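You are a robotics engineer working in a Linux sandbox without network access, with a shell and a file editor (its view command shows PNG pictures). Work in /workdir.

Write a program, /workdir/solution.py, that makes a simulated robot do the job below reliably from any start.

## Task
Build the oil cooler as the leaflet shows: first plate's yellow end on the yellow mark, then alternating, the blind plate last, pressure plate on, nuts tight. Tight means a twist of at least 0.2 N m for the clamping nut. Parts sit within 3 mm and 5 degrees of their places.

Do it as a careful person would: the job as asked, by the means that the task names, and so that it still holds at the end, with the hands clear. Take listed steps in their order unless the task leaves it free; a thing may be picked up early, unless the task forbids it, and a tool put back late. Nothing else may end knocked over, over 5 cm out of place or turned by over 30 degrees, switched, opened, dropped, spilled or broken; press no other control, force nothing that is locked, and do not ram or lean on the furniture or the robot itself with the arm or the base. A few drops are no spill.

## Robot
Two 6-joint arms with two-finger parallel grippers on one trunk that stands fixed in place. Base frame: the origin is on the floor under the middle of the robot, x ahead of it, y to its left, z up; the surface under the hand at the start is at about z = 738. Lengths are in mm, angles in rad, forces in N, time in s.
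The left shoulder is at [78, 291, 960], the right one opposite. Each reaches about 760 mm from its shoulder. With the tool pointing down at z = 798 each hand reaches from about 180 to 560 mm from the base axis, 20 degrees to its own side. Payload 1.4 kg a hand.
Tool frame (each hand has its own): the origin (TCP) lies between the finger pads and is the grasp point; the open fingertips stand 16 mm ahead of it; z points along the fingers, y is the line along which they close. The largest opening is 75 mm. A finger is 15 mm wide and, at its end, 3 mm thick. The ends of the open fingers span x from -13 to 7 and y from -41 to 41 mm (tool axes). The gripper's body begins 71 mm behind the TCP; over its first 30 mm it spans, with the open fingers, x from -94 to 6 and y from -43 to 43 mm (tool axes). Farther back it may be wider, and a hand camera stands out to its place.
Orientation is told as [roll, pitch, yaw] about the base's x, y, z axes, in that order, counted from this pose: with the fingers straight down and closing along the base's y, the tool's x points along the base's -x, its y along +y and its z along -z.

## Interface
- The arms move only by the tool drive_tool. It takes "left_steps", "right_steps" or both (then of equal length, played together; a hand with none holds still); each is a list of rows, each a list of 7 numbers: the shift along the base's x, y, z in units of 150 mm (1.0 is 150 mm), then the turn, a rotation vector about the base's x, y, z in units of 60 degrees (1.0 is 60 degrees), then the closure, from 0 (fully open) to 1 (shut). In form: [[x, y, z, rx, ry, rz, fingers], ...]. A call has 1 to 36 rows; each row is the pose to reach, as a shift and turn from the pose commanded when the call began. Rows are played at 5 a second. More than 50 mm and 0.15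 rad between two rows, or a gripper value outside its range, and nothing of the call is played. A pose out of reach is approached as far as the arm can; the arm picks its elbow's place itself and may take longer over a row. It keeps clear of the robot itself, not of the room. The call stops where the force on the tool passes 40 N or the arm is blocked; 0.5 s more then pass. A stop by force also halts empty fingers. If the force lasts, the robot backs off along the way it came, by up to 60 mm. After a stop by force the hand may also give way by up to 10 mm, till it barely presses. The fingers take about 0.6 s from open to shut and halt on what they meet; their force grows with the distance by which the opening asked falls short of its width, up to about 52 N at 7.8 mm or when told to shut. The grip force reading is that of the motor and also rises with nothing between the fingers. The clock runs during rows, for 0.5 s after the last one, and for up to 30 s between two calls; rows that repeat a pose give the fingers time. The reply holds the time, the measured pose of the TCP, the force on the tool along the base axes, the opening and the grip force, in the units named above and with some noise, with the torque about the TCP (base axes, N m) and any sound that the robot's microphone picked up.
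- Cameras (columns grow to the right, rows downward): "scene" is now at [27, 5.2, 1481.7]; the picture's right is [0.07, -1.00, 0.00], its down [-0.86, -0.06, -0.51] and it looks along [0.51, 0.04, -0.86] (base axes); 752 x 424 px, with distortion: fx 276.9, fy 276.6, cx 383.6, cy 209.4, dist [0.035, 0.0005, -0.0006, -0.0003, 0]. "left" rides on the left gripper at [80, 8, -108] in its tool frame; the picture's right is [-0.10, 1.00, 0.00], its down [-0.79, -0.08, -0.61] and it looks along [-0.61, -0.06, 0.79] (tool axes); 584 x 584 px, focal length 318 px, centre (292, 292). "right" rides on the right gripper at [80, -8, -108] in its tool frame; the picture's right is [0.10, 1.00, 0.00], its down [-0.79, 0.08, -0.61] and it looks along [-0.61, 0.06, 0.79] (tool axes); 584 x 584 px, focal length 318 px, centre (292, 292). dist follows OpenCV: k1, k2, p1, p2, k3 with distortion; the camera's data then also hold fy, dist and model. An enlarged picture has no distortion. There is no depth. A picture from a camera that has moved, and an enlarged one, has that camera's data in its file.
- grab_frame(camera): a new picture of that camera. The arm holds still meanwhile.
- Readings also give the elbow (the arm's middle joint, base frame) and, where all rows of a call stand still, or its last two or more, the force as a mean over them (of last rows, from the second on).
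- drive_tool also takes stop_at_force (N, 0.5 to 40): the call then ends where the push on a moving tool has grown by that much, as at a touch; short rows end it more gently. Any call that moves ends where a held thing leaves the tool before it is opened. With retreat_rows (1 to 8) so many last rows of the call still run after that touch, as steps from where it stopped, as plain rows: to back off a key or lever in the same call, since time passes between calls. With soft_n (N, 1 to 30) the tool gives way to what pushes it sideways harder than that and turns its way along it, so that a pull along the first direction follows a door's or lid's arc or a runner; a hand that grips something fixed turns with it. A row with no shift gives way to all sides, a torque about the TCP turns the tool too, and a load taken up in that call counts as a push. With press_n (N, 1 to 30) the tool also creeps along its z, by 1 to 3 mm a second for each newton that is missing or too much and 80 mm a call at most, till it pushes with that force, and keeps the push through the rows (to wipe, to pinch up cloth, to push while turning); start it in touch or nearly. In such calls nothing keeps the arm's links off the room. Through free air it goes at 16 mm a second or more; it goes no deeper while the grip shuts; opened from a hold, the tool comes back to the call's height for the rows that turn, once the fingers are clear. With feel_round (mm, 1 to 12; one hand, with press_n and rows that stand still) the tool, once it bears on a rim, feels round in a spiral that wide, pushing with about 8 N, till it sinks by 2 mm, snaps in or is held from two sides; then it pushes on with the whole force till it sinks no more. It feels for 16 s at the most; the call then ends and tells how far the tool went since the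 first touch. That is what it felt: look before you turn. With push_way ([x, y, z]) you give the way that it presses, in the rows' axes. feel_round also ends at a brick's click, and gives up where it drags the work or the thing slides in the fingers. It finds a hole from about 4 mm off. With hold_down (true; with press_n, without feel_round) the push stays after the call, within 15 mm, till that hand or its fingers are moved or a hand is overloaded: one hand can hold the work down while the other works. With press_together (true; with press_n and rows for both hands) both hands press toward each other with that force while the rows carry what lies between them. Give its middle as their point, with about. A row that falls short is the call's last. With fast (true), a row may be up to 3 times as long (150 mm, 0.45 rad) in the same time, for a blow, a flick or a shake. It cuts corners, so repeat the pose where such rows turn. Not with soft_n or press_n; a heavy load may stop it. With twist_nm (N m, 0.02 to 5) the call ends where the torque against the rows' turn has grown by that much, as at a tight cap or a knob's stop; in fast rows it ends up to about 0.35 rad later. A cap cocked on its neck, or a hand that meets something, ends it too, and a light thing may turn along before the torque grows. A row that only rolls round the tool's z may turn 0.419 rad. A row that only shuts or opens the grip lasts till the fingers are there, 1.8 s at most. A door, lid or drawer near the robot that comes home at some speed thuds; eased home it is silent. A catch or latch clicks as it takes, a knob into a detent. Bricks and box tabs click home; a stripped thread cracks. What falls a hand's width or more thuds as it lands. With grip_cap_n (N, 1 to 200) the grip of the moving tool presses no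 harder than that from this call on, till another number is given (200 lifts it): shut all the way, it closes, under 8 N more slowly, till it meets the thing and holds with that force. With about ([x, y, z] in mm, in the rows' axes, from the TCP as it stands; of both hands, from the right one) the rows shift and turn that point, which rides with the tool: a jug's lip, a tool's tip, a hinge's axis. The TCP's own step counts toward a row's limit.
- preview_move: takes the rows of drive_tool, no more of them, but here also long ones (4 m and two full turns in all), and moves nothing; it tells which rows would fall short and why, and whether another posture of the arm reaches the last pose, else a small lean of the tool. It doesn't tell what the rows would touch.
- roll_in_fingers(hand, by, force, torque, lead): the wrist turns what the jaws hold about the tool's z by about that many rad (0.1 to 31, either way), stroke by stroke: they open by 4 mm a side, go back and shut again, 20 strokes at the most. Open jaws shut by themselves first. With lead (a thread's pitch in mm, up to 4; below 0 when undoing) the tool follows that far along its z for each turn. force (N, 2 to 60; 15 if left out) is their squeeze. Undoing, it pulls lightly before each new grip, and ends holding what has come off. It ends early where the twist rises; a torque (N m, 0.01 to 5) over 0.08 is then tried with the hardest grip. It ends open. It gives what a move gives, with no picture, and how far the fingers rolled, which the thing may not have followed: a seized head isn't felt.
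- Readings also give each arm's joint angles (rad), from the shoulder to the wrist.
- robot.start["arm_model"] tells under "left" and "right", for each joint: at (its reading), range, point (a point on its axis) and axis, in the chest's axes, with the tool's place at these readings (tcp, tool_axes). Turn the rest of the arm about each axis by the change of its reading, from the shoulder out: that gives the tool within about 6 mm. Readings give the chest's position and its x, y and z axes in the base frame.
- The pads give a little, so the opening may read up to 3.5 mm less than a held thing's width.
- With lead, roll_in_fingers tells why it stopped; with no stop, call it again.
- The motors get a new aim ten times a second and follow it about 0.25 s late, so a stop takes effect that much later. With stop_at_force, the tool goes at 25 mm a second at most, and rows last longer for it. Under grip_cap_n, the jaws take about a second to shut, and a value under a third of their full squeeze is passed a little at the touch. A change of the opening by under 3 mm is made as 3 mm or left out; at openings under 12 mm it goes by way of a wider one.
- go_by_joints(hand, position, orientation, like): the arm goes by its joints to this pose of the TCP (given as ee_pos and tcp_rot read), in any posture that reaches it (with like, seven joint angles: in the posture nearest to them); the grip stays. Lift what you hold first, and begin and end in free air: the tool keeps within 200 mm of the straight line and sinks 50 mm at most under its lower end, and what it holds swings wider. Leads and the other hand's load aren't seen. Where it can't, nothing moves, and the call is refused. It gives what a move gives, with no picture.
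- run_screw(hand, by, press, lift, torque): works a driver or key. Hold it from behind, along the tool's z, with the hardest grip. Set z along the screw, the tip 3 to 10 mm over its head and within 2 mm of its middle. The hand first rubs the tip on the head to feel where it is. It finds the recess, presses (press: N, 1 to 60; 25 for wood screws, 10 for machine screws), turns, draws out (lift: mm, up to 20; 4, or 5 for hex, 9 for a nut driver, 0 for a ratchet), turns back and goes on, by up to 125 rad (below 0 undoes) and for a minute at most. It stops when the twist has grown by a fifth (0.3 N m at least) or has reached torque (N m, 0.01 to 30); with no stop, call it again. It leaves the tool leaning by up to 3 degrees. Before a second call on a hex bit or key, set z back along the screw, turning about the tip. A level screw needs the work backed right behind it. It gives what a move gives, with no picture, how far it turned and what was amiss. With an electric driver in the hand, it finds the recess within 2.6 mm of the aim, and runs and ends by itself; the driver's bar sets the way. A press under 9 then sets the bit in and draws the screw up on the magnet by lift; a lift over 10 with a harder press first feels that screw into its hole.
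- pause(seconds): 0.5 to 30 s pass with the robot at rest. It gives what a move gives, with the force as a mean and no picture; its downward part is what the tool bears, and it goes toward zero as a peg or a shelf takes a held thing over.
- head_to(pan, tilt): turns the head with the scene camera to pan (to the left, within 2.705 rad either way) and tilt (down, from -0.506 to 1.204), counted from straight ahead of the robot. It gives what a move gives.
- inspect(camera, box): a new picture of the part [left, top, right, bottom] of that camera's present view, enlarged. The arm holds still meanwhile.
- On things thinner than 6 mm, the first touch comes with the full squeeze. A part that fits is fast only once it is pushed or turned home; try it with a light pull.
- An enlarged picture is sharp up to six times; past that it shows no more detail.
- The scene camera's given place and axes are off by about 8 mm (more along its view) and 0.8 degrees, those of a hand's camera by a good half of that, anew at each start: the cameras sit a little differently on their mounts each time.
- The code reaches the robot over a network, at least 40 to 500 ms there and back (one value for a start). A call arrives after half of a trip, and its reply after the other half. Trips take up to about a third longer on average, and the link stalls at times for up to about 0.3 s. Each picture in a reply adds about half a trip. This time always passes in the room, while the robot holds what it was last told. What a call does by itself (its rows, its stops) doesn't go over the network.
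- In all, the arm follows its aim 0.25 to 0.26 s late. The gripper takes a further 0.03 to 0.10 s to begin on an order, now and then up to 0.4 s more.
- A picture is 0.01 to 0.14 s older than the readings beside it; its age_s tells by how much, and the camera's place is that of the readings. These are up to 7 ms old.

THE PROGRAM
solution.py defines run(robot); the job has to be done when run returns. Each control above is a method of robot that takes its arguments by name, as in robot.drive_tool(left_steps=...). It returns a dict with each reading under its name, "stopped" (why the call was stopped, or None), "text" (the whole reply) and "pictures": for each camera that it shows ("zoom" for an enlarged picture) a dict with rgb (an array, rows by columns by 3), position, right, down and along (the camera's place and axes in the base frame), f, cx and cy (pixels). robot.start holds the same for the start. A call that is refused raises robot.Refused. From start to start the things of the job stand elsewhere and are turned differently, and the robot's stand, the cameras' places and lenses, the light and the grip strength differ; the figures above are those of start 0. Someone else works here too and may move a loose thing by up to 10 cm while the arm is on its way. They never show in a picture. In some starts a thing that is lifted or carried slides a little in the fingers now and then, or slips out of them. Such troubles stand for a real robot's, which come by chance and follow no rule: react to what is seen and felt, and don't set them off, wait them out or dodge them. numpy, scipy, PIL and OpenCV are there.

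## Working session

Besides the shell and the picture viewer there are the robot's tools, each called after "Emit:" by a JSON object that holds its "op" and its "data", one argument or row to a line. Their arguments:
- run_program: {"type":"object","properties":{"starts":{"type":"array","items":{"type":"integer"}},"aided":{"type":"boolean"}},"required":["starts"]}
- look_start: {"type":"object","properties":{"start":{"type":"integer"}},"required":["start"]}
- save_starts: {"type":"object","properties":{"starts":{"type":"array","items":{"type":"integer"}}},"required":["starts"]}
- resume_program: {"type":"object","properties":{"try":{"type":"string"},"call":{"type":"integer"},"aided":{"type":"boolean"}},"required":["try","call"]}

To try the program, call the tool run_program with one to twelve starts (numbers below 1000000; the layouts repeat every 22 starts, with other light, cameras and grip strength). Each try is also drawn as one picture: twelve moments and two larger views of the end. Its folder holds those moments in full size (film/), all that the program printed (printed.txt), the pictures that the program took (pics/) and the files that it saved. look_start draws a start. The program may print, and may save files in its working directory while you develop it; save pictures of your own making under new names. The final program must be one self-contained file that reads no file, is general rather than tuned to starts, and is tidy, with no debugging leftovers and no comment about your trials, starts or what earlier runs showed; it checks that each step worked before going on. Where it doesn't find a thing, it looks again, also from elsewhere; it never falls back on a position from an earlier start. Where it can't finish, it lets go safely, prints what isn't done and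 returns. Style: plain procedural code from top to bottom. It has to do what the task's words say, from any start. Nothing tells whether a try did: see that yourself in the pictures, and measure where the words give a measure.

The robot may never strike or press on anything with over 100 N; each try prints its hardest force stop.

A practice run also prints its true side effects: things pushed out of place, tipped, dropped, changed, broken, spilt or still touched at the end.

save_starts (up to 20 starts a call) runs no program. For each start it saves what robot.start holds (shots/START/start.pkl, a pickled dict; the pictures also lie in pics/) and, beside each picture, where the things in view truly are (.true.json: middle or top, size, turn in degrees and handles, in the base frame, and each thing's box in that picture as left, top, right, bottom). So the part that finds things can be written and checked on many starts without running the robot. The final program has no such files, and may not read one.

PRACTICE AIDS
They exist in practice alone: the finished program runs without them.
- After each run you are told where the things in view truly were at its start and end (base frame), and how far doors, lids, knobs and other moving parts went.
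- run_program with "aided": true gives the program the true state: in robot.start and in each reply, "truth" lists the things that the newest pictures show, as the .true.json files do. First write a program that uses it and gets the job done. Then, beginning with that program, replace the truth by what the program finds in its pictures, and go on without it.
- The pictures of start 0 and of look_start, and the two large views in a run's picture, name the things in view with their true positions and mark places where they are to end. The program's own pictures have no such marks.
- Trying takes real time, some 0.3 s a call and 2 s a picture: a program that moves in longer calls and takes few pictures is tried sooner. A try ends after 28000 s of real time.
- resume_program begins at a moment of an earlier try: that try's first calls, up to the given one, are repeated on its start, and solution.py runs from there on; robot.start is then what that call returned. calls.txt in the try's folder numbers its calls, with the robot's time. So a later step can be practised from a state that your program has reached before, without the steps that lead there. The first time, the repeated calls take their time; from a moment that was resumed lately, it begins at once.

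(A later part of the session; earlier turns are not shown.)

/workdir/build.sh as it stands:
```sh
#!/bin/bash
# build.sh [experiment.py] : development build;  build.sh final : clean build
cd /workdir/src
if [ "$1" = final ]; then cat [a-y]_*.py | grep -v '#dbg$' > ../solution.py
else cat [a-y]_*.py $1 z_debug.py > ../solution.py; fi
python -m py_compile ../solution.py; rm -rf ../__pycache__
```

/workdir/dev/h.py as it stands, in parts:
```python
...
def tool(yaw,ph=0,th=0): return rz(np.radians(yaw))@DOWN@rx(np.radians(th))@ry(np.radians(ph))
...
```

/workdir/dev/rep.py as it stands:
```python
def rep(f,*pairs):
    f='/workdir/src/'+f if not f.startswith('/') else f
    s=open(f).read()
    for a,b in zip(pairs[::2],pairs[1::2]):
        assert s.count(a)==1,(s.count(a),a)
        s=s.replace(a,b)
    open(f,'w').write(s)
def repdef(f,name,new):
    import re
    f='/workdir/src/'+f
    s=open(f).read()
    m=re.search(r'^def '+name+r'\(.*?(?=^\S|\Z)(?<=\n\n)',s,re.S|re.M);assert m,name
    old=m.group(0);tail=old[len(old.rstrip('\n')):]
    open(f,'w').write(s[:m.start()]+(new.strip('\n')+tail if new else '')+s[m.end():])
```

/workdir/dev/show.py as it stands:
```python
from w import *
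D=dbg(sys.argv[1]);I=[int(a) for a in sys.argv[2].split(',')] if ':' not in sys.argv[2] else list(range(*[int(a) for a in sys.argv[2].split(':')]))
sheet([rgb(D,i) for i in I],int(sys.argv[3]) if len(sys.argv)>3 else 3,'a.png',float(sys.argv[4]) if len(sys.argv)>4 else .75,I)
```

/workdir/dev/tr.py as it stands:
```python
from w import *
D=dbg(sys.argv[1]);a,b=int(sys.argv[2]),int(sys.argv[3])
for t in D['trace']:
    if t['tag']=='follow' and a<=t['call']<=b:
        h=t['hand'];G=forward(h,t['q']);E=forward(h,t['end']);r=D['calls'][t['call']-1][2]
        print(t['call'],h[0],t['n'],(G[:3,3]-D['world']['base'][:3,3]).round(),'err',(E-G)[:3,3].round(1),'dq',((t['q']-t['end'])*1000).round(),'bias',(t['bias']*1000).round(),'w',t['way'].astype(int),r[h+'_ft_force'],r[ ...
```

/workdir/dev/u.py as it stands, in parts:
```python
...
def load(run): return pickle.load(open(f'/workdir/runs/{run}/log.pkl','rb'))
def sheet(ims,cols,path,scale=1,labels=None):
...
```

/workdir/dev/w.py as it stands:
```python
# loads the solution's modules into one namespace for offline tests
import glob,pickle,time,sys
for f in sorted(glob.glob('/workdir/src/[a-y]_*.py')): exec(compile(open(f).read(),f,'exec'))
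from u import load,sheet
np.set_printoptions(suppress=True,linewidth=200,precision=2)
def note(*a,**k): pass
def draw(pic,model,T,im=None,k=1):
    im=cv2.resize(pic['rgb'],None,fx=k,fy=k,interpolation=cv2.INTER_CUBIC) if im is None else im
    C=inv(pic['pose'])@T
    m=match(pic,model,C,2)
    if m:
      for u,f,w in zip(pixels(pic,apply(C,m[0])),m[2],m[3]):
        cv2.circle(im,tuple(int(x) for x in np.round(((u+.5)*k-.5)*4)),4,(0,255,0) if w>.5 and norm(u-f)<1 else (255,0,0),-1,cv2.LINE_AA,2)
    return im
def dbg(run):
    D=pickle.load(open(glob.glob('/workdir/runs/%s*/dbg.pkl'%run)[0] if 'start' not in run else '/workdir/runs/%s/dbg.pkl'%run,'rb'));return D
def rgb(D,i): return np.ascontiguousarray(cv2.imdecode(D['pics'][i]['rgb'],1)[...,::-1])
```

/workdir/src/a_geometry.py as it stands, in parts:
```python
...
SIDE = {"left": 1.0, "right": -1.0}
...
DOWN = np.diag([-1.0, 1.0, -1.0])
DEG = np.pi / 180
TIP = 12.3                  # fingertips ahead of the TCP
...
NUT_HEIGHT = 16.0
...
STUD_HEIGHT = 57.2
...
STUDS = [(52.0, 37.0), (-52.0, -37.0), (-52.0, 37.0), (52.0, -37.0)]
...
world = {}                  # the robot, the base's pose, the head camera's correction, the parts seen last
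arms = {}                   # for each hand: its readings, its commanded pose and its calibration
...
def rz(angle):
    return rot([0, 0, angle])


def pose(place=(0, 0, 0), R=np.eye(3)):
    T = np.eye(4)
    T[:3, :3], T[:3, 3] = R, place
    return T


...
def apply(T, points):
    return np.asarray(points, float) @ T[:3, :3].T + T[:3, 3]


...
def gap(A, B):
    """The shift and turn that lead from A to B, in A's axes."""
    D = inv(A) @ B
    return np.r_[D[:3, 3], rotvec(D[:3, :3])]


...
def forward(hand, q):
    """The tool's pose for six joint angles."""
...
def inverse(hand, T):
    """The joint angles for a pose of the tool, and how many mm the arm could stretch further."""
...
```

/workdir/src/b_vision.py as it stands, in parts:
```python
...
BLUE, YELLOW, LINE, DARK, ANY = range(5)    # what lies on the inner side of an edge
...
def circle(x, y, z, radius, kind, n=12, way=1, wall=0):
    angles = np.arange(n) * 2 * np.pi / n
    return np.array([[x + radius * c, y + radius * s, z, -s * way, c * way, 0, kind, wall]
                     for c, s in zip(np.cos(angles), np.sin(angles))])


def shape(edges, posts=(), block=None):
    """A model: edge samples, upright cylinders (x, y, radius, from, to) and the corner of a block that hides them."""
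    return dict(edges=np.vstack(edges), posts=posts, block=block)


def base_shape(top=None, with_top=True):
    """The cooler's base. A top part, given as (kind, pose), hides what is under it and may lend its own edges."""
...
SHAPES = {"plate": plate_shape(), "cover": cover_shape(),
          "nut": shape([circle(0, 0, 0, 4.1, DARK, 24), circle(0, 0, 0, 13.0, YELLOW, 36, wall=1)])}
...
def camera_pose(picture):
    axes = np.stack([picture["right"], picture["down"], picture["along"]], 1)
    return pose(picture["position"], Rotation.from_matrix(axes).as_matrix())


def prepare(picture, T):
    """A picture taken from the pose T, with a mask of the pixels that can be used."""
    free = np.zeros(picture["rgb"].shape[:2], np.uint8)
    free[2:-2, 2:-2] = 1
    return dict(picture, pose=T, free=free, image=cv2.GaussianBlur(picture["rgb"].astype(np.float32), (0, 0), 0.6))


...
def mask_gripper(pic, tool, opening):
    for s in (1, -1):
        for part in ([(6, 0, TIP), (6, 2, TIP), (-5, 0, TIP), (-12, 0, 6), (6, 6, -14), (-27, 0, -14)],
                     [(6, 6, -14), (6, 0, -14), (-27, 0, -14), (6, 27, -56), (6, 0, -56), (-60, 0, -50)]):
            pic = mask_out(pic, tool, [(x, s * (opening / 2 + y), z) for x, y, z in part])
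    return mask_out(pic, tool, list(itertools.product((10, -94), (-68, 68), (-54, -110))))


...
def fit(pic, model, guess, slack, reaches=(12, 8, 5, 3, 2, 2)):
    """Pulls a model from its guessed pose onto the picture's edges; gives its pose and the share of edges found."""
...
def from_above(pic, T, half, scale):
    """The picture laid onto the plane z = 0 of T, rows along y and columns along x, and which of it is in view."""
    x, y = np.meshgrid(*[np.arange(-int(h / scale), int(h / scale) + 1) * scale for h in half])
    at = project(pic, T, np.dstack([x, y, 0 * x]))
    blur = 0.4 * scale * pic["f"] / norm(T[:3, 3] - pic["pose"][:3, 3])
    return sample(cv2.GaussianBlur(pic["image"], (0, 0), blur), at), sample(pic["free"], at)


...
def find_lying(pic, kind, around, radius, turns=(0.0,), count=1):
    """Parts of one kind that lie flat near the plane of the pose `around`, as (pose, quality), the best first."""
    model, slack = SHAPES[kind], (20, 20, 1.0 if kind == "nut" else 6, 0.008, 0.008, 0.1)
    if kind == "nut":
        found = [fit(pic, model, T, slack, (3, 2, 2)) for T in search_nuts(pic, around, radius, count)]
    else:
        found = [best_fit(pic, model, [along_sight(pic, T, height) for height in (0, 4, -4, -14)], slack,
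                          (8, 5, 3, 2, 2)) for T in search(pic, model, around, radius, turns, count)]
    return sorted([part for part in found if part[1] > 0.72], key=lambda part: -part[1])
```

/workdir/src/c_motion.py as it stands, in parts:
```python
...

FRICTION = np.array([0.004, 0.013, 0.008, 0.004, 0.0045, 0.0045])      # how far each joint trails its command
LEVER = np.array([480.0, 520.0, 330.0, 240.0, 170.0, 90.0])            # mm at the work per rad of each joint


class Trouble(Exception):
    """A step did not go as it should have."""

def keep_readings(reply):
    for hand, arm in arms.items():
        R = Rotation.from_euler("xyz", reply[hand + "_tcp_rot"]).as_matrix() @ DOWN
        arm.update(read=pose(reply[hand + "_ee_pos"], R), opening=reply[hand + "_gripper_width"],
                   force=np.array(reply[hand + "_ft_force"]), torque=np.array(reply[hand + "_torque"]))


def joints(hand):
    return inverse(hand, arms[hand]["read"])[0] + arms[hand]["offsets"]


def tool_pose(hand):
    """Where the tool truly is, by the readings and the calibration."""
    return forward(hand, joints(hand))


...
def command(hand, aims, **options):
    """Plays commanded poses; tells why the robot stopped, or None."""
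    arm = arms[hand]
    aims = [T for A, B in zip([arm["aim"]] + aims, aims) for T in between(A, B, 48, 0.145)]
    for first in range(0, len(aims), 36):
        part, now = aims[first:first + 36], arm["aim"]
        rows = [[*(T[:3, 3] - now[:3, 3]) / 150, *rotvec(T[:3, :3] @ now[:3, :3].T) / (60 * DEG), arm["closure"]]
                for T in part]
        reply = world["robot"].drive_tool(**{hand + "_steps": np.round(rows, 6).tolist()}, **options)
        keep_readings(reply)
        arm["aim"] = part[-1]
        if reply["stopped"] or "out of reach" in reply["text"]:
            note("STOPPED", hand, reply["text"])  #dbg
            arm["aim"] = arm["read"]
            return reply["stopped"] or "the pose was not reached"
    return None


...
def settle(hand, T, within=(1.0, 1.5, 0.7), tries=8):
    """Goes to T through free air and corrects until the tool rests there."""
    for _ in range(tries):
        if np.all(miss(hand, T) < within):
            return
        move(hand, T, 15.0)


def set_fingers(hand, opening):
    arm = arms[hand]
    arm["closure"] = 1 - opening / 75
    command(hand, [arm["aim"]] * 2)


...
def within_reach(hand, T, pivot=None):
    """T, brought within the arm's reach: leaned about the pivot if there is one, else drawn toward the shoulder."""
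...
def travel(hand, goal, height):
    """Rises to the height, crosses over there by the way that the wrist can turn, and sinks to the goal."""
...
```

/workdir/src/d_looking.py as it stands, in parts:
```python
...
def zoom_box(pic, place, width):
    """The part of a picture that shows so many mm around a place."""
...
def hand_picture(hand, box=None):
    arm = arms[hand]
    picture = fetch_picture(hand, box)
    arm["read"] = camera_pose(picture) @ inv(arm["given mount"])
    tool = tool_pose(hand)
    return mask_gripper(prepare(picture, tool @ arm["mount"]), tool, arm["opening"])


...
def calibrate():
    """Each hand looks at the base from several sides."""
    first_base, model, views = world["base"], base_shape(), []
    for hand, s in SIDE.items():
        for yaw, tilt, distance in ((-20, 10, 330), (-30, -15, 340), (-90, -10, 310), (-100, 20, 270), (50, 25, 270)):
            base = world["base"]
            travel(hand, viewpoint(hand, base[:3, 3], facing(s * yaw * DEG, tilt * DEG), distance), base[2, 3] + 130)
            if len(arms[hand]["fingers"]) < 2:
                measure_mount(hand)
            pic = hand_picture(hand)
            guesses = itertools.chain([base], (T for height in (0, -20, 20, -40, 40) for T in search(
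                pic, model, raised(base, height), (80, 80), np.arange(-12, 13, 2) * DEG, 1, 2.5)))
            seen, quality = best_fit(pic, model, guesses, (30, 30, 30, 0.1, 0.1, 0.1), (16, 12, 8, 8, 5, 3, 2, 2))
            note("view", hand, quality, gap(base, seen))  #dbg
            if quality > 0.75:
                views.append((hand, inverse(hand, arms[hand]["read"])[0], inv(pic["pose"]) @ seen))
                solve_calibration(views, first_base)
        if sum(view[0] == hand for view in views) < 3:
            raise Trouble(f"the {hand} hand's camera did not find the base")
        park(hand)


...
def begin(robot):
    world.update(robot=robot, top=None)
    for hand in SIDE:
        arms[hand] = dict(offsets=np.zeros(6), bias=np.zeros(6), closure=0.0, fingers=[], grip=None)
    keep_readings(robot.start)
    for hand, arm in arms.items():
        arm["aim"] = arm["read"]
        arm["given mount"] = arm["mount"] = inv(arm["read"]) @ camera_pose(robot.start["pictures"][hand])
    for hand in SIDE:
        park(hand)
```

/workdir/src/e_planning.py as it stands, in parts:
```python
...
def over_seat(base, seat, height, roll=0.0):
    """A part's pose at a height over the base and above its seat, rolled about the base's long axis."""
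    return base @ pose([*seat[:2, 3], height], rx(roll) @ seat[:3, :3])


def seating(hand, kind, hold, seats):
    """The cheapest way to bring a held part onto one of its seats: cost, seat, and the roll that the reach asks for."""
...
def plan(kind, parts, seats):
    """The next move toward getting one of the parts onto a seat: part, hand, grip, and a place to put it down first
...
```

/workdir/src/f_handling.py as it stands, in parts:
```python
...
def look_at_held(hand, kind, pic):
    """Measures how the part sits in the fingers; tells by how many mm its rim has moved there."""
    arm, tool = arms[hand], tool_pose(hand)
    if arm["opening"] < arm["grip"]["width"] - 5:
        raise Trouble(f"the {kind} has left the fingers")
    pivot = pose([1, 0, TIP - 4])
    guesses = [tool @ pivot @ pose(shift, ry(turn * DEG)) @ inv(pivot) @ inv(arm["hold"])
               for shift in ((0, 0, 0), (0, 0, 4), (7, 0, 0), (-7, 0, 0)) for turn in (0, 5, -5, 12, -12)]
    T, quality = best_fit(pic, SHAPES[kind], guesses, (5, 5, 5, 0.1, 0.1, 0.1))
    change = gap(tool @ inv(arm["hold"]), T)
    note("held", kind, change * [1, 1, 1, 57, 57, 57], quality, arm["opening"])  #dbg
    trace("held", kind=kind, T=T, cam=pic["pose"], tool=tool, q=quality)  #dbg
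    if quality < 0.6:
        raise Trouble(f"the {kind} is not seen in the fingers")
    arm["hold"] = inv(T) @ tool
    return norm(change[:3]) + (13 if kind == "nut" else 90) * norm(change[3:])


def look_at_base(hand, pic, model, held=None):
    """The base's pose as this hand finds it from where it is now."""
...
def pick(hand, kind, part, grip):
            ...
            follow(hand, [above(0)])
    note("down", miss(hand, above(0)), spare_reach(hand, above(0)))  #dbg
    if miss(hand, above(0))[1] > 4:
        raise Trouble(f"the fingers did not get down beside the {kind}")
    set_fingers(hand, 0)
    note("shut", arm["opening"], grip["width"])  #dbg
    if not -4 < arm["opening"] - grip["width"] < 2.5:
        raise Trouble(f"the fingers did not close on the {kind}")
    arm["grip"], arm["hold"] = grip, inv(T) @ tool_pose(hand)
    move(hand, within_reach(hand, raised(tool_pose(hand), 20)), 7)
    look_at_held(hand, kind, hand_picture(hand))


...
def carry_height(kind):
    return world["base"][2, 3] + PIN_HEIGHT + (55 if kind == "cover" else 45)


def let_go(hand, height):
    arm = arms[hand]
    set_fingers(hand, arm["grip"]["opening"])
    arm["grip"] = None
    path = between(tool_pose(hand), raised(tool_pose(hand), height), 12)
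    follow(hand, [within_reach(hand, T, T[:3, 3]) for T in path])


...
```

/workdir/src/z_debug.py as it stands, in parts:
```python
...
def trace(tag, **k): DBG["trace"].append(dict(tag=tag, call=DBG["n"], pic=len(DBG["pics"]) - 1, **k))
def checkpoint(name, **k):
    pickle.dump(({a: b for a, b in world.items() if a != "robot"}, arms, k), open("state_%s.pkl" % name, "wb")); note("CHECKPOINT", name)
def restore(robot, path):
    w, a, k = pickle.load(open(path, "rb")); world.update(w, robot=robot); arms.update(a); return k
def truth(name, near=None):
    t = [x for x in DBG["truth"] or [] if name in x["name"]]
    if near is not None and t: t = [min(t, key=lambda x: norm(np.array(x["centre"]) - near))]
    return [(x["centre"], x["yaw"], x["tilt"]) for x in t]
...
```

View /workdir/dev/a.png

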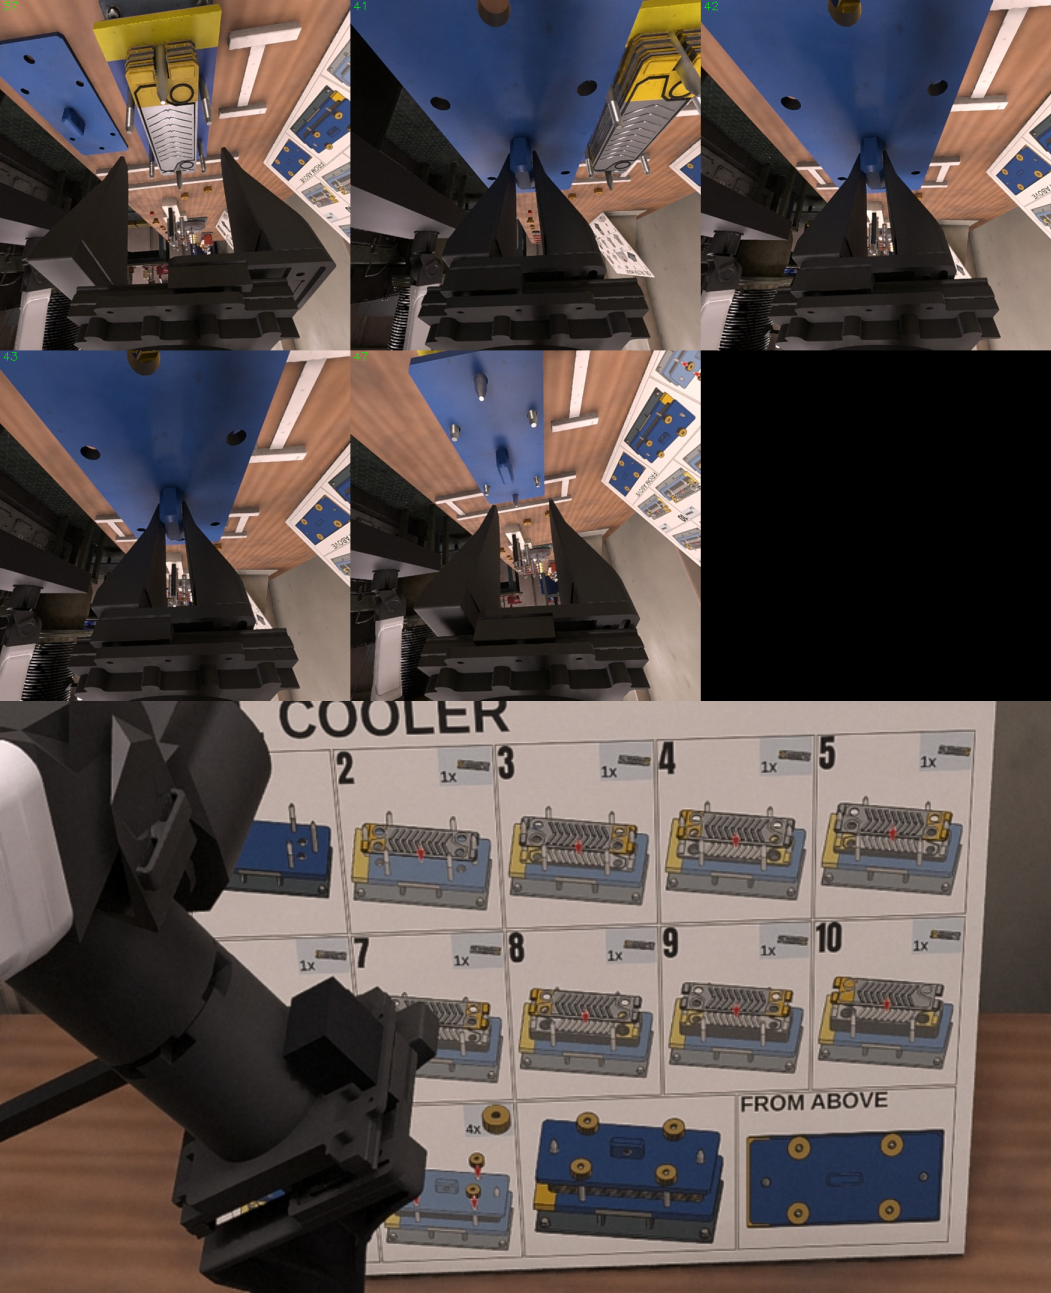

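```bash
cd /workdir/dev && cat > t19.py <<'E'
from w import *
K=np.array([80,80,80,10,10,10.])
def dz(h,q,p): return np.array([(apply(forward(h,q+1e-4*e),p)[2]-apply(forward(h,q),p)[2])/1e-4 for e in np.eye(6)])/1000
rows=[]
for run in ('010_start0','014_start0','015_start0'):
    D=dbg(run)
    for t in D['trace']:
        if t['tag']!='follow': continue
        if run[:3]=='015' and (110<=t['call']<=122 or t['call']==137): continue
        h=t['hand'];c=D['calls'][t['call']-1];r=c[2];w=r[h+'_gripper_width'];shut=c[1][h+'_steps'][-1][6]>.99
        kind=0 if not shut else 1 if w>50 else 2 if w<18 else 3
        F=FRICTION if run[:3]!='010' else None
        if F is None or kind==3: continue
        rows.append((h,kind,t['way'],np.abs(t['q']-t['start']),t['n'],F*t['way']+t['bias']+t['q']-t['end'],dz(h,t['q'],[1,0,12]),dz(h,t['q'],[0,0,-100]),dz(h,t['q'],[80,0,-100])))
print(len(rows))
for j in range(6):
  for h in SIDE:
    R=[r for r in rows if r[2][j]!=0 and r[0]==h]
    edges=np.array([0,2,5,15,50,1e9])
    A=np.array([[*(r[2][j]*((r[3][j]*LEVER[j]>=edges[:-1])&(r[3][j]*LEVER[j]<edges[1:]))),1,1000*r[7][j]/K[j],1000*(r[1]==1)*r[6][j]/K[j],1000*(r[1]==2)*r[6][j]/K[j]] for r in R]);y=np.array([r[5][j]*1000 for r in R])
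    x=least_squares(lambda x:np.r_[A@x-y,.1*x],np.zeros(A.shape[1]),loss='soft_l1',f_scale=2).x
    print(j,h,len(R),x.round(1),'sd',np.round(1.48*np.median(np.abs(A@x-y)),1),np.abs(A[:,:5]).sum(0))
E
python t19.py
```

```text
204
0 left 109 [2.6 3.3 3.  2.4 0.7 0.5 0.  0.  0. ] sd 1.3 [57. 10.  3. 11. 28.]
0 right 41 [3.  3.8 0.  4.9 1.8 0.2 0.  0.  0. ] sd 1.1 [26.  3.  0.  3.  9.]
1 left 128 [11.5 12.5 14.5 12.8 12.8 -6.2 -1.1 -0.   3.3] sd 3.0 [29. 15. 11. 43. 30.]
1 right 56 [ 11.5  12.6  14.7  15.1  15.2 -14.   -1.9   0.3   0. ] sd 4.1 [14. 14. 12.  6. 10.]
2 left 137 [ 5.4  5.7  6.8  6.8  6.7 12.3  5.4  0.5  4.7] sd 4.5 [26. 22. 39. 20. 30.]
2 right 58 [  0.9   4.7   6.6   8.1   3.8 -19.6  -6.7   0.6   0. ] sd 6.8 [ 9.  9. 20.  8. 12.]
3 left 137 [ 3.3  4.9  4.   5.1  5.   1.6 -0.4 -0.4  4.1] sd 4.9 [35. 11. 29. 45. 17.]
3 right 52 [ 2.2  2.4  2.9  4.9 -2.1 -1.4  1.2  0.4  0. ] sd 7.6 [10. 10. 13. 12.  7.]
4 left 52 [4.5 5.5 5.6 4.5 3.9 0.3 0.3 0.9 5.5] sd 1.4 [21.  9.  8.  4. 10.]
4 right 26 [ 5.4  8.1  8.2  1.1  3.7 -0.2 -0.4  0.5  0. ] sd 1.8 [14.  1.  3.  2.  6.]
5 left 40 [ 3.1  6.2  5.6  3.2  2.7 -0.7  2.3 18.1  0.8] sd 2.5 [ 7.  2. 10.  4. 17.]
5 right 14 [ 5.6  0.   2.4 11.8  3.8  8.3 17.  -6.8  0. ] sd 2.5 [2. 0. 3. 3. 6.]
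```

```bash
cd /workdir/dev && cat > ed.py <<'E'
from rep import *
rep('c_motion.py','''FRICTION = np.array([0.004, 0.013, 0.008, 0.004, 0.0045, 0.0045])      # how far each joint trails its command
LEVER = np.array([480.0, 520.0, 330.0, 240.0, 170.0, 90.0])            # mm at the work per rad of each joint
''','''FRICTION = np.array([0.0055, 0.013, 0.007, 0.0045, 0.005, 0.0045])     # how far each joint trails its command
STIFFNESS = np.array([80.0, 80.0, 80.0, 10.0, 10.0, 10.0])             # N m per rad of each joint
LEVER = np.array([480.0, 520.0, 330.0, 240.0, 170.0, 90.0])            # mm at the work per rad of each joint
PLAY = 0.0024                                                          # of the first joint, behind its motor
WEIGHTS = {"plate": 0.5, "cover": 4.2, "nut": 0.4}
''')
repdef('c_motion.py','keep_readings','''
def play_left(turned):
    """The share of the first joint's lag that remains after a turn: a quick swing takes most of it up."""
    return 0.3 if abs(turned) > 1.5 * DEG else 1.0


def keep_pose(hand, T):
    arm = arms[hand]
    turned = inverse(hand, T)[0][0] - inverse(hand, arm.get("read", T))[0][0]
    arm.update(read=T, play=np.clip(arm["play"] - turned, -PLAY, PLAY) * play_left(turned))


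def keep_readings(reply):
    for hand, arm in arms.items():
        R = Rotation.from_euler("xyz", reply[hand + "_tcp_rot"]).as_matrix() @ DOWN
        keep_pose(hand, pose(reply[hand + "_ee_pos"], R))
        arm.update(opening=reply[hand + "_gripper_width"], torque=np.array(reply[hand + "_torque"]))
''')
rep('c_motion.py','''    return inverse(hand, arms[hand]["read"])[0] + arms[hand]["offsets"]
''','''    arm = arms[hand]
    return inverse(hand, arm["read"])[0] + arm["offsets"] + [arm["play"], 0, 0, 0, 0, 0]
''')
repdef('c_motion.py','follow','''
def sag(hand, q):
    """How far the joints give way to each newton that hangs from the fingertips."""
    heights = [apply(forward(hand, q + step), [0, 0, TIP])[2] for step in np.eye(7, 6) / 1000]
    return (heights[6] - np.array(heights[:6])) / STIFFNESS


def follow(hand, path, **options):
    """Takes the tool along true poses, leading each joint by its friction and its load."""
    arm = arms[hand]
    start = passed = joints(hand)
    way, aims = np.zeros(6), []
    for T in path:
        q = inverse(hand, T)[0]
        moves = np.abs(q - passed) * LEVER > 0.4
        way = np.where(moves, np.sign(q - passed) * [play_left(2 * (q - passed)[0]), 1, 1, 1, 1, 1], way)
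        passed = np.where(moves, q, passed)
        aims.append(forward(hand, q - arm["offsets"] + arm["bias"] + FRICTION * way - arm["load"] * sag(hand, q)))
    stopped = command(hand, aims, **options)
    trace("follow", hand=hand, start=start, q=q, end=joints(hand), bias=arm["bias"].copy(), way=way, n=len(path), load=arm["load"])  #dbg
    if stopped:
        raise Trouble(f"the {hand} arm was stopped: {stopped}")
    return (q - joints(hand)) * np.abs(way)
''')
rep('d_looking.py','''    arm["read"] = camera_pose(picture) @ inv(arm["given mount"])
''','''    keep_pose(hand, camera_pose(picture) @ inv(arm["given mount"]))
''','inverse(hand, arms[hand]["read"])[0], inv','joints(hand) - arms[hand]["offsets"], inv','closure=0.0, fingers','play=0.0, load=0.0, closure=0.0, fingers')
rep('f_handling.py','''    arm["grip"], arm["hold"] = grip, inv(T) @ tool_pose(hand)
''','''    arm.update(grip=grip, hold=inv(T) @ tool_pose(hand), load=WEIGHTS[kind])
''','''    set_fingers(hand, arm["grip"]["opening"])
    arm["grip"] = None
''','''    set_fingers(hand, arm["grip"]["opening"])
    arm.update(grip=None, load=0.0)
''')
E
python ed.py; cat > e7.py <<'E'
def run(robot):
    restore(robot, "/workdir/runs/015_start0/state_9.pkl")
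    for a in arms.values(): a.update(play=0., load=0.)
    arms["left"]["bias"] = np.array([0, 0, -8, 4, -1, -1]) / 1000
    stud = STUDS[0]
    seats = [pose([*stud, 60], rz(a * DEG)) for a in range(0, 360, 15)]
    part, hand, grip, rest = plan("nut", world["parts"]["nut"], seats)
    note("PLAN", part["pose"], hand, grip["hold"], rest if rest is not None else "")
    arm = arms[hand]
    def zoom(place):
        pic = hand_picture(hand); return pic, hand_picture(hand, zoom_box(pic, place, 60))
    pick(hand, "nut", part, grip)
    _, seat, _ = seating(hand, "nut", arm["hold"], seats)
    base, on_tip = world["base"], STUD_HEIGHT + NUT_HEIGHT
    tool_at = lambda height: over_seat(base, seat, height) @ arm["hold"]
    travel(hand, within_reach(hand, tool_at(on_tip + 16)), carry_height("nut"))
    def look():
        pic, z = zoom(tool_pose(hand)[:3, 3]); look_at_held(hand, "nut", z)
        B = look_at_base(hand, pic, base_shape(world["top"]), "nut")
        note("nut in base", inv(B) @ tool_pose(hand) @ inv(arm["hold"]), truth("nut", B[:3, 3])); return B
    base = look()
    settle(hand, tool_at(on_tip + 4), (0.7, 2, 0.7)); base = look()
    settle(hand, tool_at(on_tip + 4), (0.7, 2, 0.7))
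    follow(hand, [tool_at(on_tip - d) for d in (0, 3, 6, 9, 12)]); base = look()
    keep_readings(robot.pause(seconds=.5)); checkpoint("nut", base=base, hand=hand, stud=stud)
E
cd /workdir && ./build.sh ../dev/e7.py; tail -3 runs/015_start0/calls.txt
```

```text
399 546.4 s grab_frame
400 547.8 s pause
401 548.1 s inspect
```

Emit:
{"op": "resume_program", "data": {
  "try": "015_start0",
  "call": 400,
  "aided": true
}}

```text
start 0: the program ran to its end; ended at 560 s after 9 calls; force stops 0; side effects: pc nut is still touched; picture: runs/016_start0/film.png
truly, at the start (base frame, mm): channel plate middle [369.0, 332.0, 753.0], turned -91.0 degrees; channel plate middle [457.0, 331.0, 753.0], turned -91.0 degrees; channel plate middle [545.0, 330.0, 753.0], turned -91.0 degrees; channel plate middle [633.0, 328.0, 753.0], turned -91.0 degrees; channel plate middle [344.0, -184.0, 753.0], turned -87.0 degrees; channel plate middle [432.0, -180.0, 753.0], turned -87.0 degrees; channel plate middle [519.0, -176.0, 753.0], turned -87.0 degrees; channel plate middle [607.0, -172.0, 753.0], turned -87.0 degrees; blind plate middle [615.0, 84.0, 753.0], turned -89.0 degrees; pressure plate middle [360.0, 57.0, 754.0], turned -89.0 degrees; clamping nut middle [455.0, 468.0, 745.0], turned -85.0 degrees; clamping nut middle [505.0, 474.0, 745.0], turned -92.0 degrees; clamping nut middle [509.0, -356.0, 745.0], turned -89.0 degrees; clamping nut middle [584.0, -313.0, 745.0], turned -110.0 degrees; distance tube middle [452.0, -403.0, 820.0], turned -90.0 degrees; drive shaft middle [453.0, -461.0, 824.0], turned -90.0 degrees
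truly, at the end (base frame, mm): channel plate middle [507.0, 78.0, 795.0], turned 90.0 degrees; channel plate middle [506.0, 76.0, 791.0], turned -90.0 degrees; channel plate middle [506.0, 77.0, 799.0], turned -90.0 degrees; channel plate middle [507.0, 76.0, 807.0], turned -90.0 degrees; channel plate middle [506.0, 77.0, 811.0], turned 91.0 degrees; channel plate middle [507.0, 77.0, 815.0], turned -89.0 degrees; pressure plate middle [507.0, 76.0, 842.0], turned -90.0 degrees; clamping nut middle [457.0, 468.0, 766.0], turned -85.0 degrees; clamping nut middle [505.0, 474.0, 745.0], turned -92.0 degrees; clamping nut middle [509.0, -356.0, 745.0], turned -89.0 degrees; clamping nut middle [584.0, -313.0, 745.0], turned -110.0 degrees; plate rest middle [501.0, 330.0, 744.0], turned -91.0 degrees; scrap tray middle [541.0, 672.0, 752.0], turned -90.0 degrees; retaining cap middle [356.0, -549.0, 745.0], turned -90.0 degrees; filter candle middle [426.0, -601.0, 809.0], turned -90.0 degrees; distance tube middle [453.0, -519.0, 820.0], turned -90.0 degrees
Traceback (most recent call last):
  File "solution.py", line 1078, in run
    try: _run(Spy(robot))
         ~~~~^^^^^^^^^^^^
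  File "solution.py", line 1028, in run
    pick(hand, "nut", part, grip)
    ~~~~^^^^^^^^^^^^^^^^^^^^^^^^^
  File "solution.py", line 939, in pick
    look_at_held(hand, kind, hand_picture(hand))
    ~~~~~~~~~~~~^^^^^^^^^^^^^^^^^^^^^^^^^^^^^^^^
  File "solution.py", line 892, in look_at_held
    raise Trouble(f"the {kind} is not seen in the fingers")
<run_path>.Trouble: the nut is not seen in the fingers
```

```bash
cd /workdir && cat runs/016_start0/notes.txt | cut -c1-260; cd dev; python show.py 016_start0 0:9 3 0.75
```

```text
[c0 p-1 99s] PLAN [459.88 460.07 758.79  -0.11   0.09   0.09] left [  -2.14   -0.57    3.14 -180.     15.   -165.  ] 
[c2 p0 102s] lying nut (([ 0.53  1.77 -0.64  0.02  0.14 -9.11], 1.00))
[c4 p1 103s] lying nut (([ 0.36  0.47 -1.11 -0.03  0.21 -1.61], 0.84))
[c6 p1 104s] down [0.28 0.3  0.2 ] 115.36
[c7 p1 105s] shut 24.80 26.00
[c9 p2 107s] held nut [-0.08 -0.11 -0.05  0.85  0.59  0.  ] 0.56 24.80
[c9 p2 107s] Traceback (most recent call last):
  File "solution.py", line 1078, in run
    try: _run(Spy(robot))
         ~~~~^^^^^^^^^^^^
  File "solution.py", line 1028, in run
    pick(hand, "nut", part, grip)
    ~~~~^^^^^^^^^^^^^^^^^^^^^^^^^
  File "solution.py", line 939, in pick
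    look_at_held(hand, kind, hand_picture(hand))
    ~~~~~~~~~~~~^^^^^^^^^^^^^^^^^^^^^^^^^^^^^^^^
  File "solution.py", line 892, in look_at_held
    raise Trouble(f"the {kind} is not seen in the fingers")
<run_path>.Trouble: the nut is not seen in the fingers

[c9 p2 107s] END 560.00Traceback (most recent call last):
  File "/workdir/dev/show.py", line 3, in <module>
    sheet([rgb(D,i) for i in I],int(sys.argv[3]) if len(sys.argv)>3 else 3,'a.png',float(sys.argv[4]) if len(sys.argv)>4 else .75,I)
           ~~~^^^^^
  File "/workdir/dev/w.py", line 17, in rgb
    def rgb(D,i): return np.ascontiguousarray(cv2.imdecode(D['pics'][i]['rgb'],1)[...,::-1])
                                                           ~~~~~~~~~^^^
IndexError: list index out of range
```

View /workdir/dev/a.png

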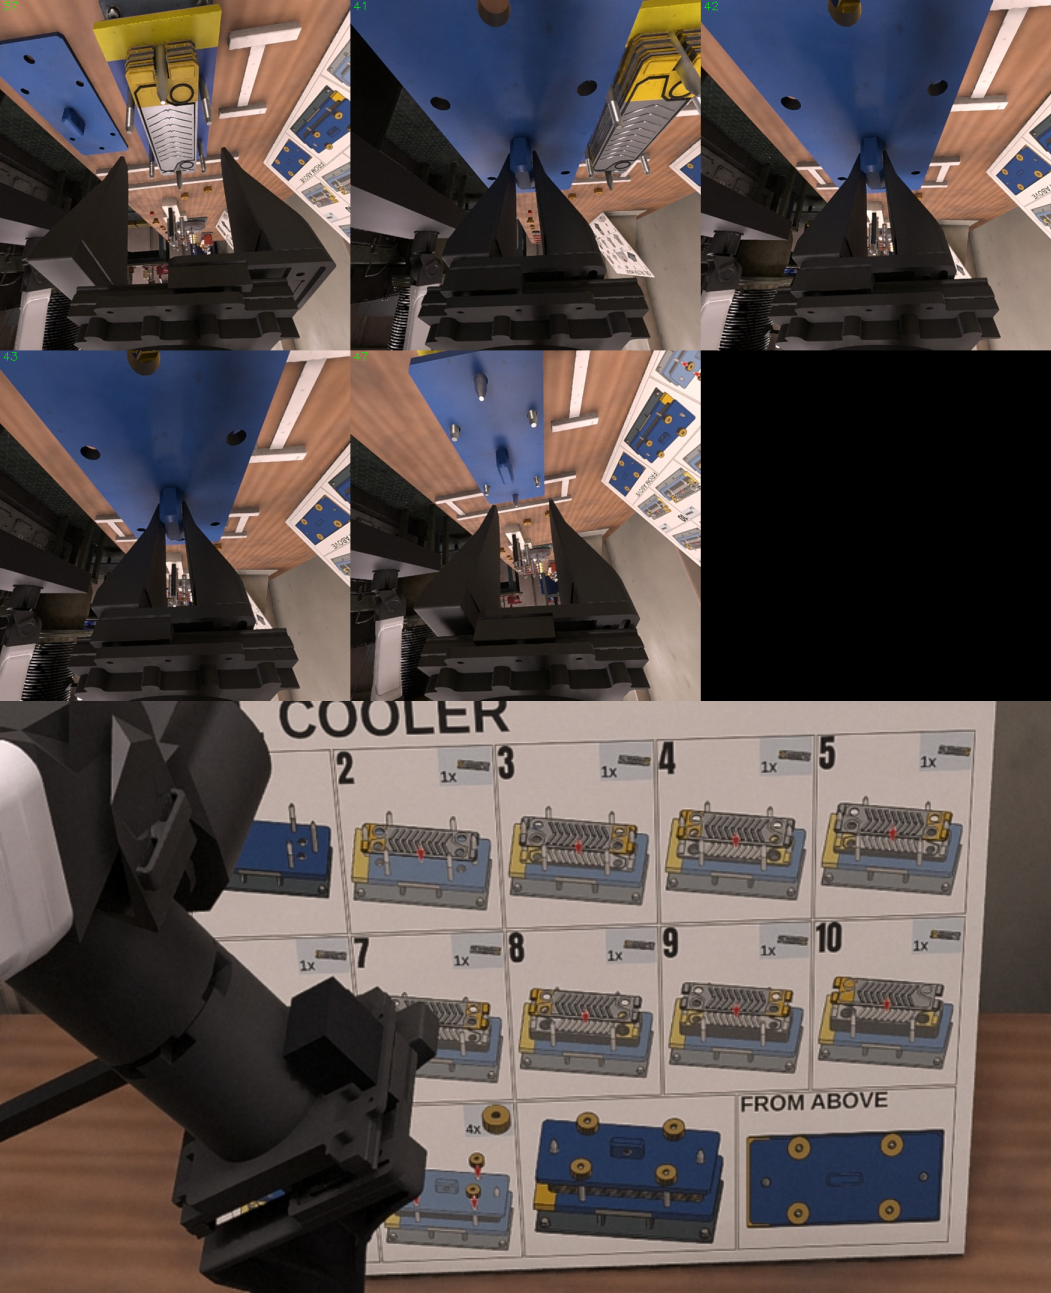

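```bash
cd /workdir/dev && cat > ed.py <<'E'
from rep import *
rep('b_vision.py','''    model, slack = SHAPES[kind], (20, 20, 1.0 if kind == "nut" else 6, 0.008, 0.008, 0.1)
''','''    model, slack = SHAPES[kind], (20, 20, 1, 0.001, 0.001, 0.001) if kind == "nut" else (20, 20, 6, 0.008, 0.008, 0.1)
''')
rep('f_handling.py','''    if quality < 0.6:
        raise Trouble(f"the {kind} is not seen in''','''    if quality < 0.6 and kind != "nut":
        raise Trouble(f"the {kind} is not seen in''')
E
python ed.py; cd /workdir && ./build.sh ../dev/e7.py
```

```text
(no output)
```

Emit:
{"op": "resume_program", "data": {
  "try": "015_start0",
  "call": 400,
  "aided": true
}}

```text
start 0: the program ran to its end; ended at 573 s after 20 calls; force stops 0; side effects: pc nut is still touched; picture: runs/017_start0/film.png
truly, at the start (base frame, mm): channel plate middle [369.0, 332.0, 753.0], turned -91.0 degrees; channel plate middle [457.0, 331.0, 753.0], turned -91.0 degrees; channel plate middle [545.0, 330.0, 753.0], turned -91.0 degrees; channel plate middle [633.0, 328.0, 753.0], turned -91.0 degrees; channel plate middle [344.0, -184.0, 753.0], turned -87.0 degrees; channel plate middle [432.0, -180.0, 753.0], turned -87.0 degrees; channel plate middle [519.0, -176.0, 753.0], turned -87.0 degrees; channel plate middle [607.0, -172.0, 753.0], turned -87.0 degrees; blind plate middle [615.0, 84.0, 753.0], turned -89.0 degrees; pressure plate middle [360.0, 57.0, 754.0], turned -89.0 degrees; clamping nut middle [455.0, 468.0, 745.0], turned -85.0 degrees; clamping nut middle [505.0, 474.0, 745.0], turned -92.0 degrees; clamping nut middle [509.0, -356.0, 745.0], turned -89.0 degrees; clamping nut middle [584.0, -313.0, 745.0], turned -110.0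 degrees; distance tube middle [452.0, -403.0, 820.0], turned -90.0 degrees; drive shaft middle [453.0, -461.0, 824.0], turned -90.0 degrees
truly, at the end (base frame, mm): channel plate middle [507.0, 78.0, 795.0], turned 90.0 degrees; channel plate middle [506.0, 76.0, 791.0], turned -90.0 degrees; channel plate middle [506.0, 77.0, 799.0], turned -90.0 degrees; channel plate middle [507.0, 76.0, 807.0], turned -90.0 degrees; channel plate middle [506.0, 77.0, 811.0], turned 91.0 degrees; channel plate middle [507.0, 77.0, 815.0], turned -89.0 degrees; pressure plate middle [507.0, 76.0, 842.0], turned -90.0 degrees; clamping nut middle [472.0, 126.0, 855.0], turned -133.0 degrees; clamping nut middle [509.0, -356.0, 745.0], turned -89.0 degrees; clamping nut middle [584.0, -313.0, 745.0], turned -110.0 degrees; plate rest middle [615.0, 84.0, 744.0], turned -89.0 degrees; plate rest middle [501.0, 330.0, 744.0], turned -91.0 degrees; retaining cap middle [356.0, -549.0, 745.0], turned -90.0 degrees; filter candle middle [426.0, -601.0, 809.0], turned -90.0 degrees; distance tube middle [453.0, -519.0, 820.0], turned -90.0 degrees; drive shaft middle [453.0, -461.0, 824.0], turned -90.0 degrees
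```

```bash
cd /workdir && cat runs/017_start0/notes.txt | cut -c1-260; cd dev; python show.py 017_start0 2:9 4 0.62
```

```text
[c0 p-1 0s] PLAN [459.88 460.07 758.79  -0.11   0.09   0.09] left [  -2.14   -0.57    3.14 -180.     15.   -165.  ] 
[c2 p0 3s] lying nut (([ 1.29  1.57 -1.3  -0.    0.   -0.  ], 0.93))
[c4 p1 4s] lying nut (([ 0.52 -0.56 -0.79 -0.    0.   -0.  ], 0.79))
[c5 p1 5s] down [0.5  0.39 0.17] 117.22
[c6 p1 6s] shut 24.30 26.00
[c8 p2 8s] held nut [-1.17 -0.98  0.79 -1.54  3.15  0.11] 0.56 24.30
[c11 p4 15s] held nut [-1.05 -0.21  0.65  1.3  -1.94  0.01] 0.47 24.30
[c11 p4 15s] base [-1.74  0.25 -0.81 -0.24 -0.12 -0.07] 0.75
[c11 p4 15s] nut in base [  53.99   37.28   91.15    1.36   -1.86 -135.09] (((470.00, 130.00, 872.00), -132.00, 4))
[c15 p6 18s] held nut [-0.41 -0.13  0.39 -1.67 -1.02 -0.04] 0.51 24.30
[c15 p6 19s] base [-2.05  0.43 -0.96  0.    0.21 -0.19] 0.79
[c15 p6 19s] nut in base [  51.59   38.15   77.27   -1.48   -0.83 -135.14] (((470.00, 127.00, 857.00), -132.00, 1))
[c19 p8 23s] held nut [ 0.24  0.05 -0.17  0.58  0.64  0.  ] 0.52 24.30
[c19 p8 23s] base [-0.75 -0.44 -1.67 -0.06  0.18  0.  ] 0.79
[c19 p8 23s] nut in base [  49.63   36.21   74.9     0.57    0.34 -135.32] (((472.00, 126.00, 855.00), -133.00, 2))
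[c20 p8 25s] CHECKPOINT nut
[c20 p8 25s] END 572.70
```

View /workdir/dev/a.png

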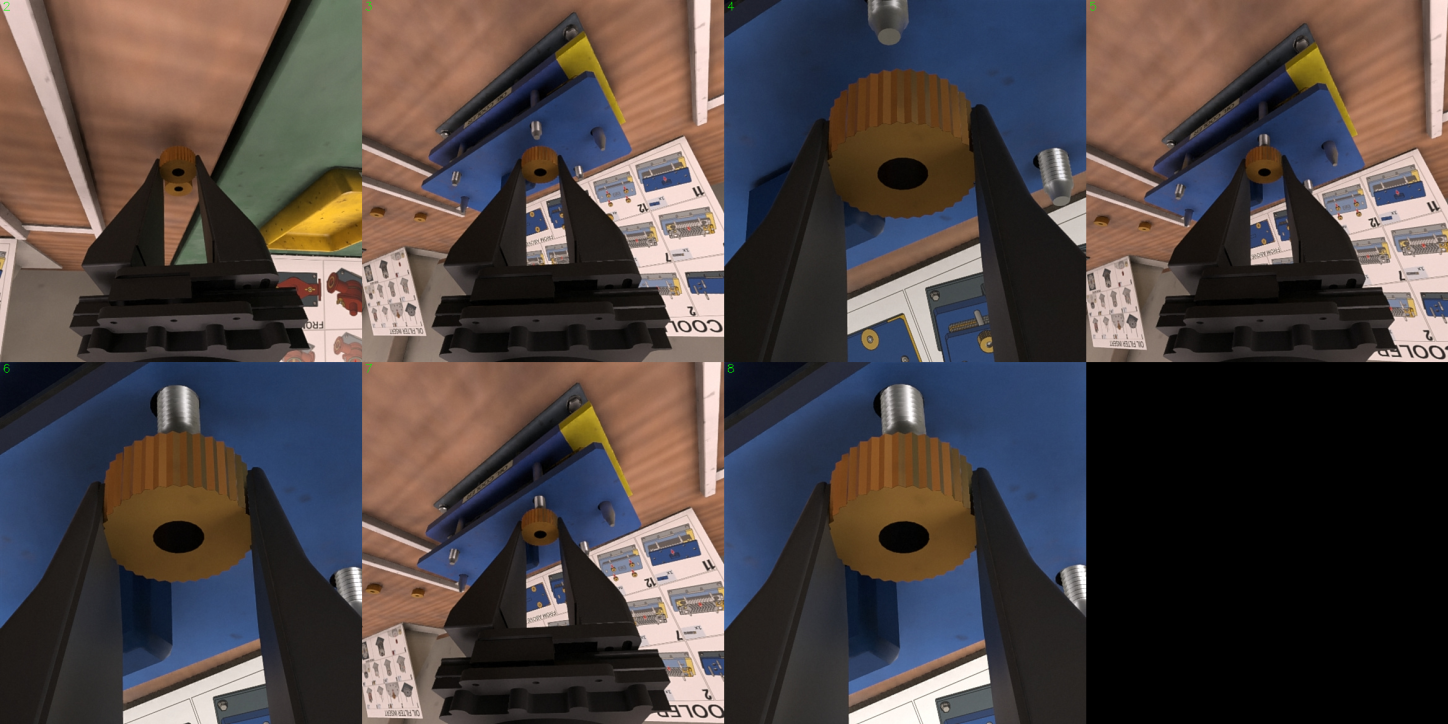

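```bash
cd /workdir/dev; python tr.py 017_start0 0 20
```

```text
1 l 20 [-50. 390.  12.] err [0.8 1.8 0.5] dq [ 2. -3.  8. -4. -4.  1.] bias [ 0.  0. -8.  4. -1. -1.] w [ 0  1  1 -1  1  1] [0.1, 1.0, 1.1] [-0.05, 0.04, -0.05]
3 l 2 [-49. 392. -14.] err [ 1.1 -0.1  1.2] dq [ -0.  -2.  10. -10.   1.  -1.] bias [ 0. -1. -7.  3. -2. -1.] w [ 0  1  1 -1 -1  0] [-0.2, 0.0, 1.0] [0.03, 0.05, 0.01]
5 l 3 [-48. 391. -35.] err [ 0.4 -0.3  0.4] dq [-1.  0.  1. -1.  1.  2.] bias [ 0. -1. -5.  2. -1. -1.] w [ 1  1  1 -1  1  0] [-0.9, -0.4, 1.8] [-0.03, 0.01, 0.0]
7 l 3 [-48. 391. -15.] err [1.  0.4 1.4] dq [-0. -1.  8. -7. -0. -1.] bias [ 0. -1. -5.  2. -1. -1.] w [ 0 -1 -1  1  0  0] [-0.9, -0.6, -2.8] [0.01, -0.02, 0.04]
9 l 16 [-37.  53.  91.] err [ 0.  -0.2  0.6] dq [-3.  4. -5.  5. -7. -1.] bias [ 0. -1. -4.  1. -1. -1.] w [ 0  1  1 -1  1 -1] [2.8, 0.0, 1.1] [0.01, 0.04, 0.01]
12 l 1 [-37.  50.  78.] err [-1.9  0.4 -1.7] dq [ -0.   2. -10.   4.   2.   1.] bias [-0. -0. -5.  2. -2. -1.] w [ 0  1 -1  1 -1  0] [-6.2, 2.9, -1.3] [-0.03, -0.08, -0.02]
13 l 1 [-37.  50.  78.] err [-0.4 -0.3 -0.8] dq [-0. -1. -1.  0.  2.  1.] bias [-0.  0. -6.  2. -2. -1.] w [ 0  1 -1  1  0  0] [-3.3, 1.0, -0.1] [-0.03, -0.01, 0.0]
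16 l 1 [-36.  50.  77.] err [-0.  -0.5  0.1] dq [-1.  1. -0.  1.  1.  1.] bias [-0. -0. -6.  2. -2. -1.] w [ 1  1 -1  1  1  0] [-6.3, 3.9, -1.8] [-0.05, -0.03, -0.06]
17 l 5 [-36.  50.  61.] err [ 0.9 -1.  13.1] dq [ -1.  14.  29. -37.   2.   1.] bias [-0. -0. -7.  3. -2. -1.] w [ 0  1  1 -1  0  0] [-1.9, 0.6, 8.4] [-0.02, 0.1, 0.02]
```

```bash
cd /workdir/dev && cat >> w.py <<'E'
def trace(*a,**k): pass
def hpic(D,i):
    p=dict(D['pics'][i],rgb=rgb(D,i));h=p['cam']
    if h=='scene': return prepare(p,D['world']['scene']['pose'])
    arms.update(D['arms']);a=arms[h];a['play']=0;a['read']=camera_pose(p)@inv(a['given mount']);tool=tool_pose(h);a['opening']=p['opening'][h]
    return mask_gripper(prepare(p,tool@a['mount']),tool,p['opening'][h])
E
cat > t20.py <<'E'
from w import *
D=dbg('017_start0');world.update(D['world']);ims=[]
hole=shape([circle(0,0,0,4.45,DARK,48)])
for t in D['trace']:
    if t['tag']=='held' and t['pic']>2:
        pic=hpic(D,t['pic']);N,q=fit(pic,hole,pic['pose']@inv(t['cam'])@t['T'],(5,5,5,.1,.1,.001))
        print(gap(tool_pose('left'),N)[:3],q,N[:3,2]/DEG,pic['f'])
        top,_=from_above(pic,N,(16,16),.07);top=top.astype(np.uint8).copy();c=top.shape[0]//2
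        for r in (4.45,13): cv2.circle(top,(c,c),int(round(r/.07)),(0,255,0))
        ims.append(top)
sheet(ims,3,'a.png')
E
python t20.py
```

```text
[-3.37 -0.9   7.2 ] 1.0 [-3.71  0.41 57.17] 1255.8
[-3.15 -0.87  6.89] 1.0 [-0.96 -0.07 57.29] 1264.4
[-3.47 -0.91  7.28] 1.0 [-1.74 -1.43 57.25] 1255.8
```

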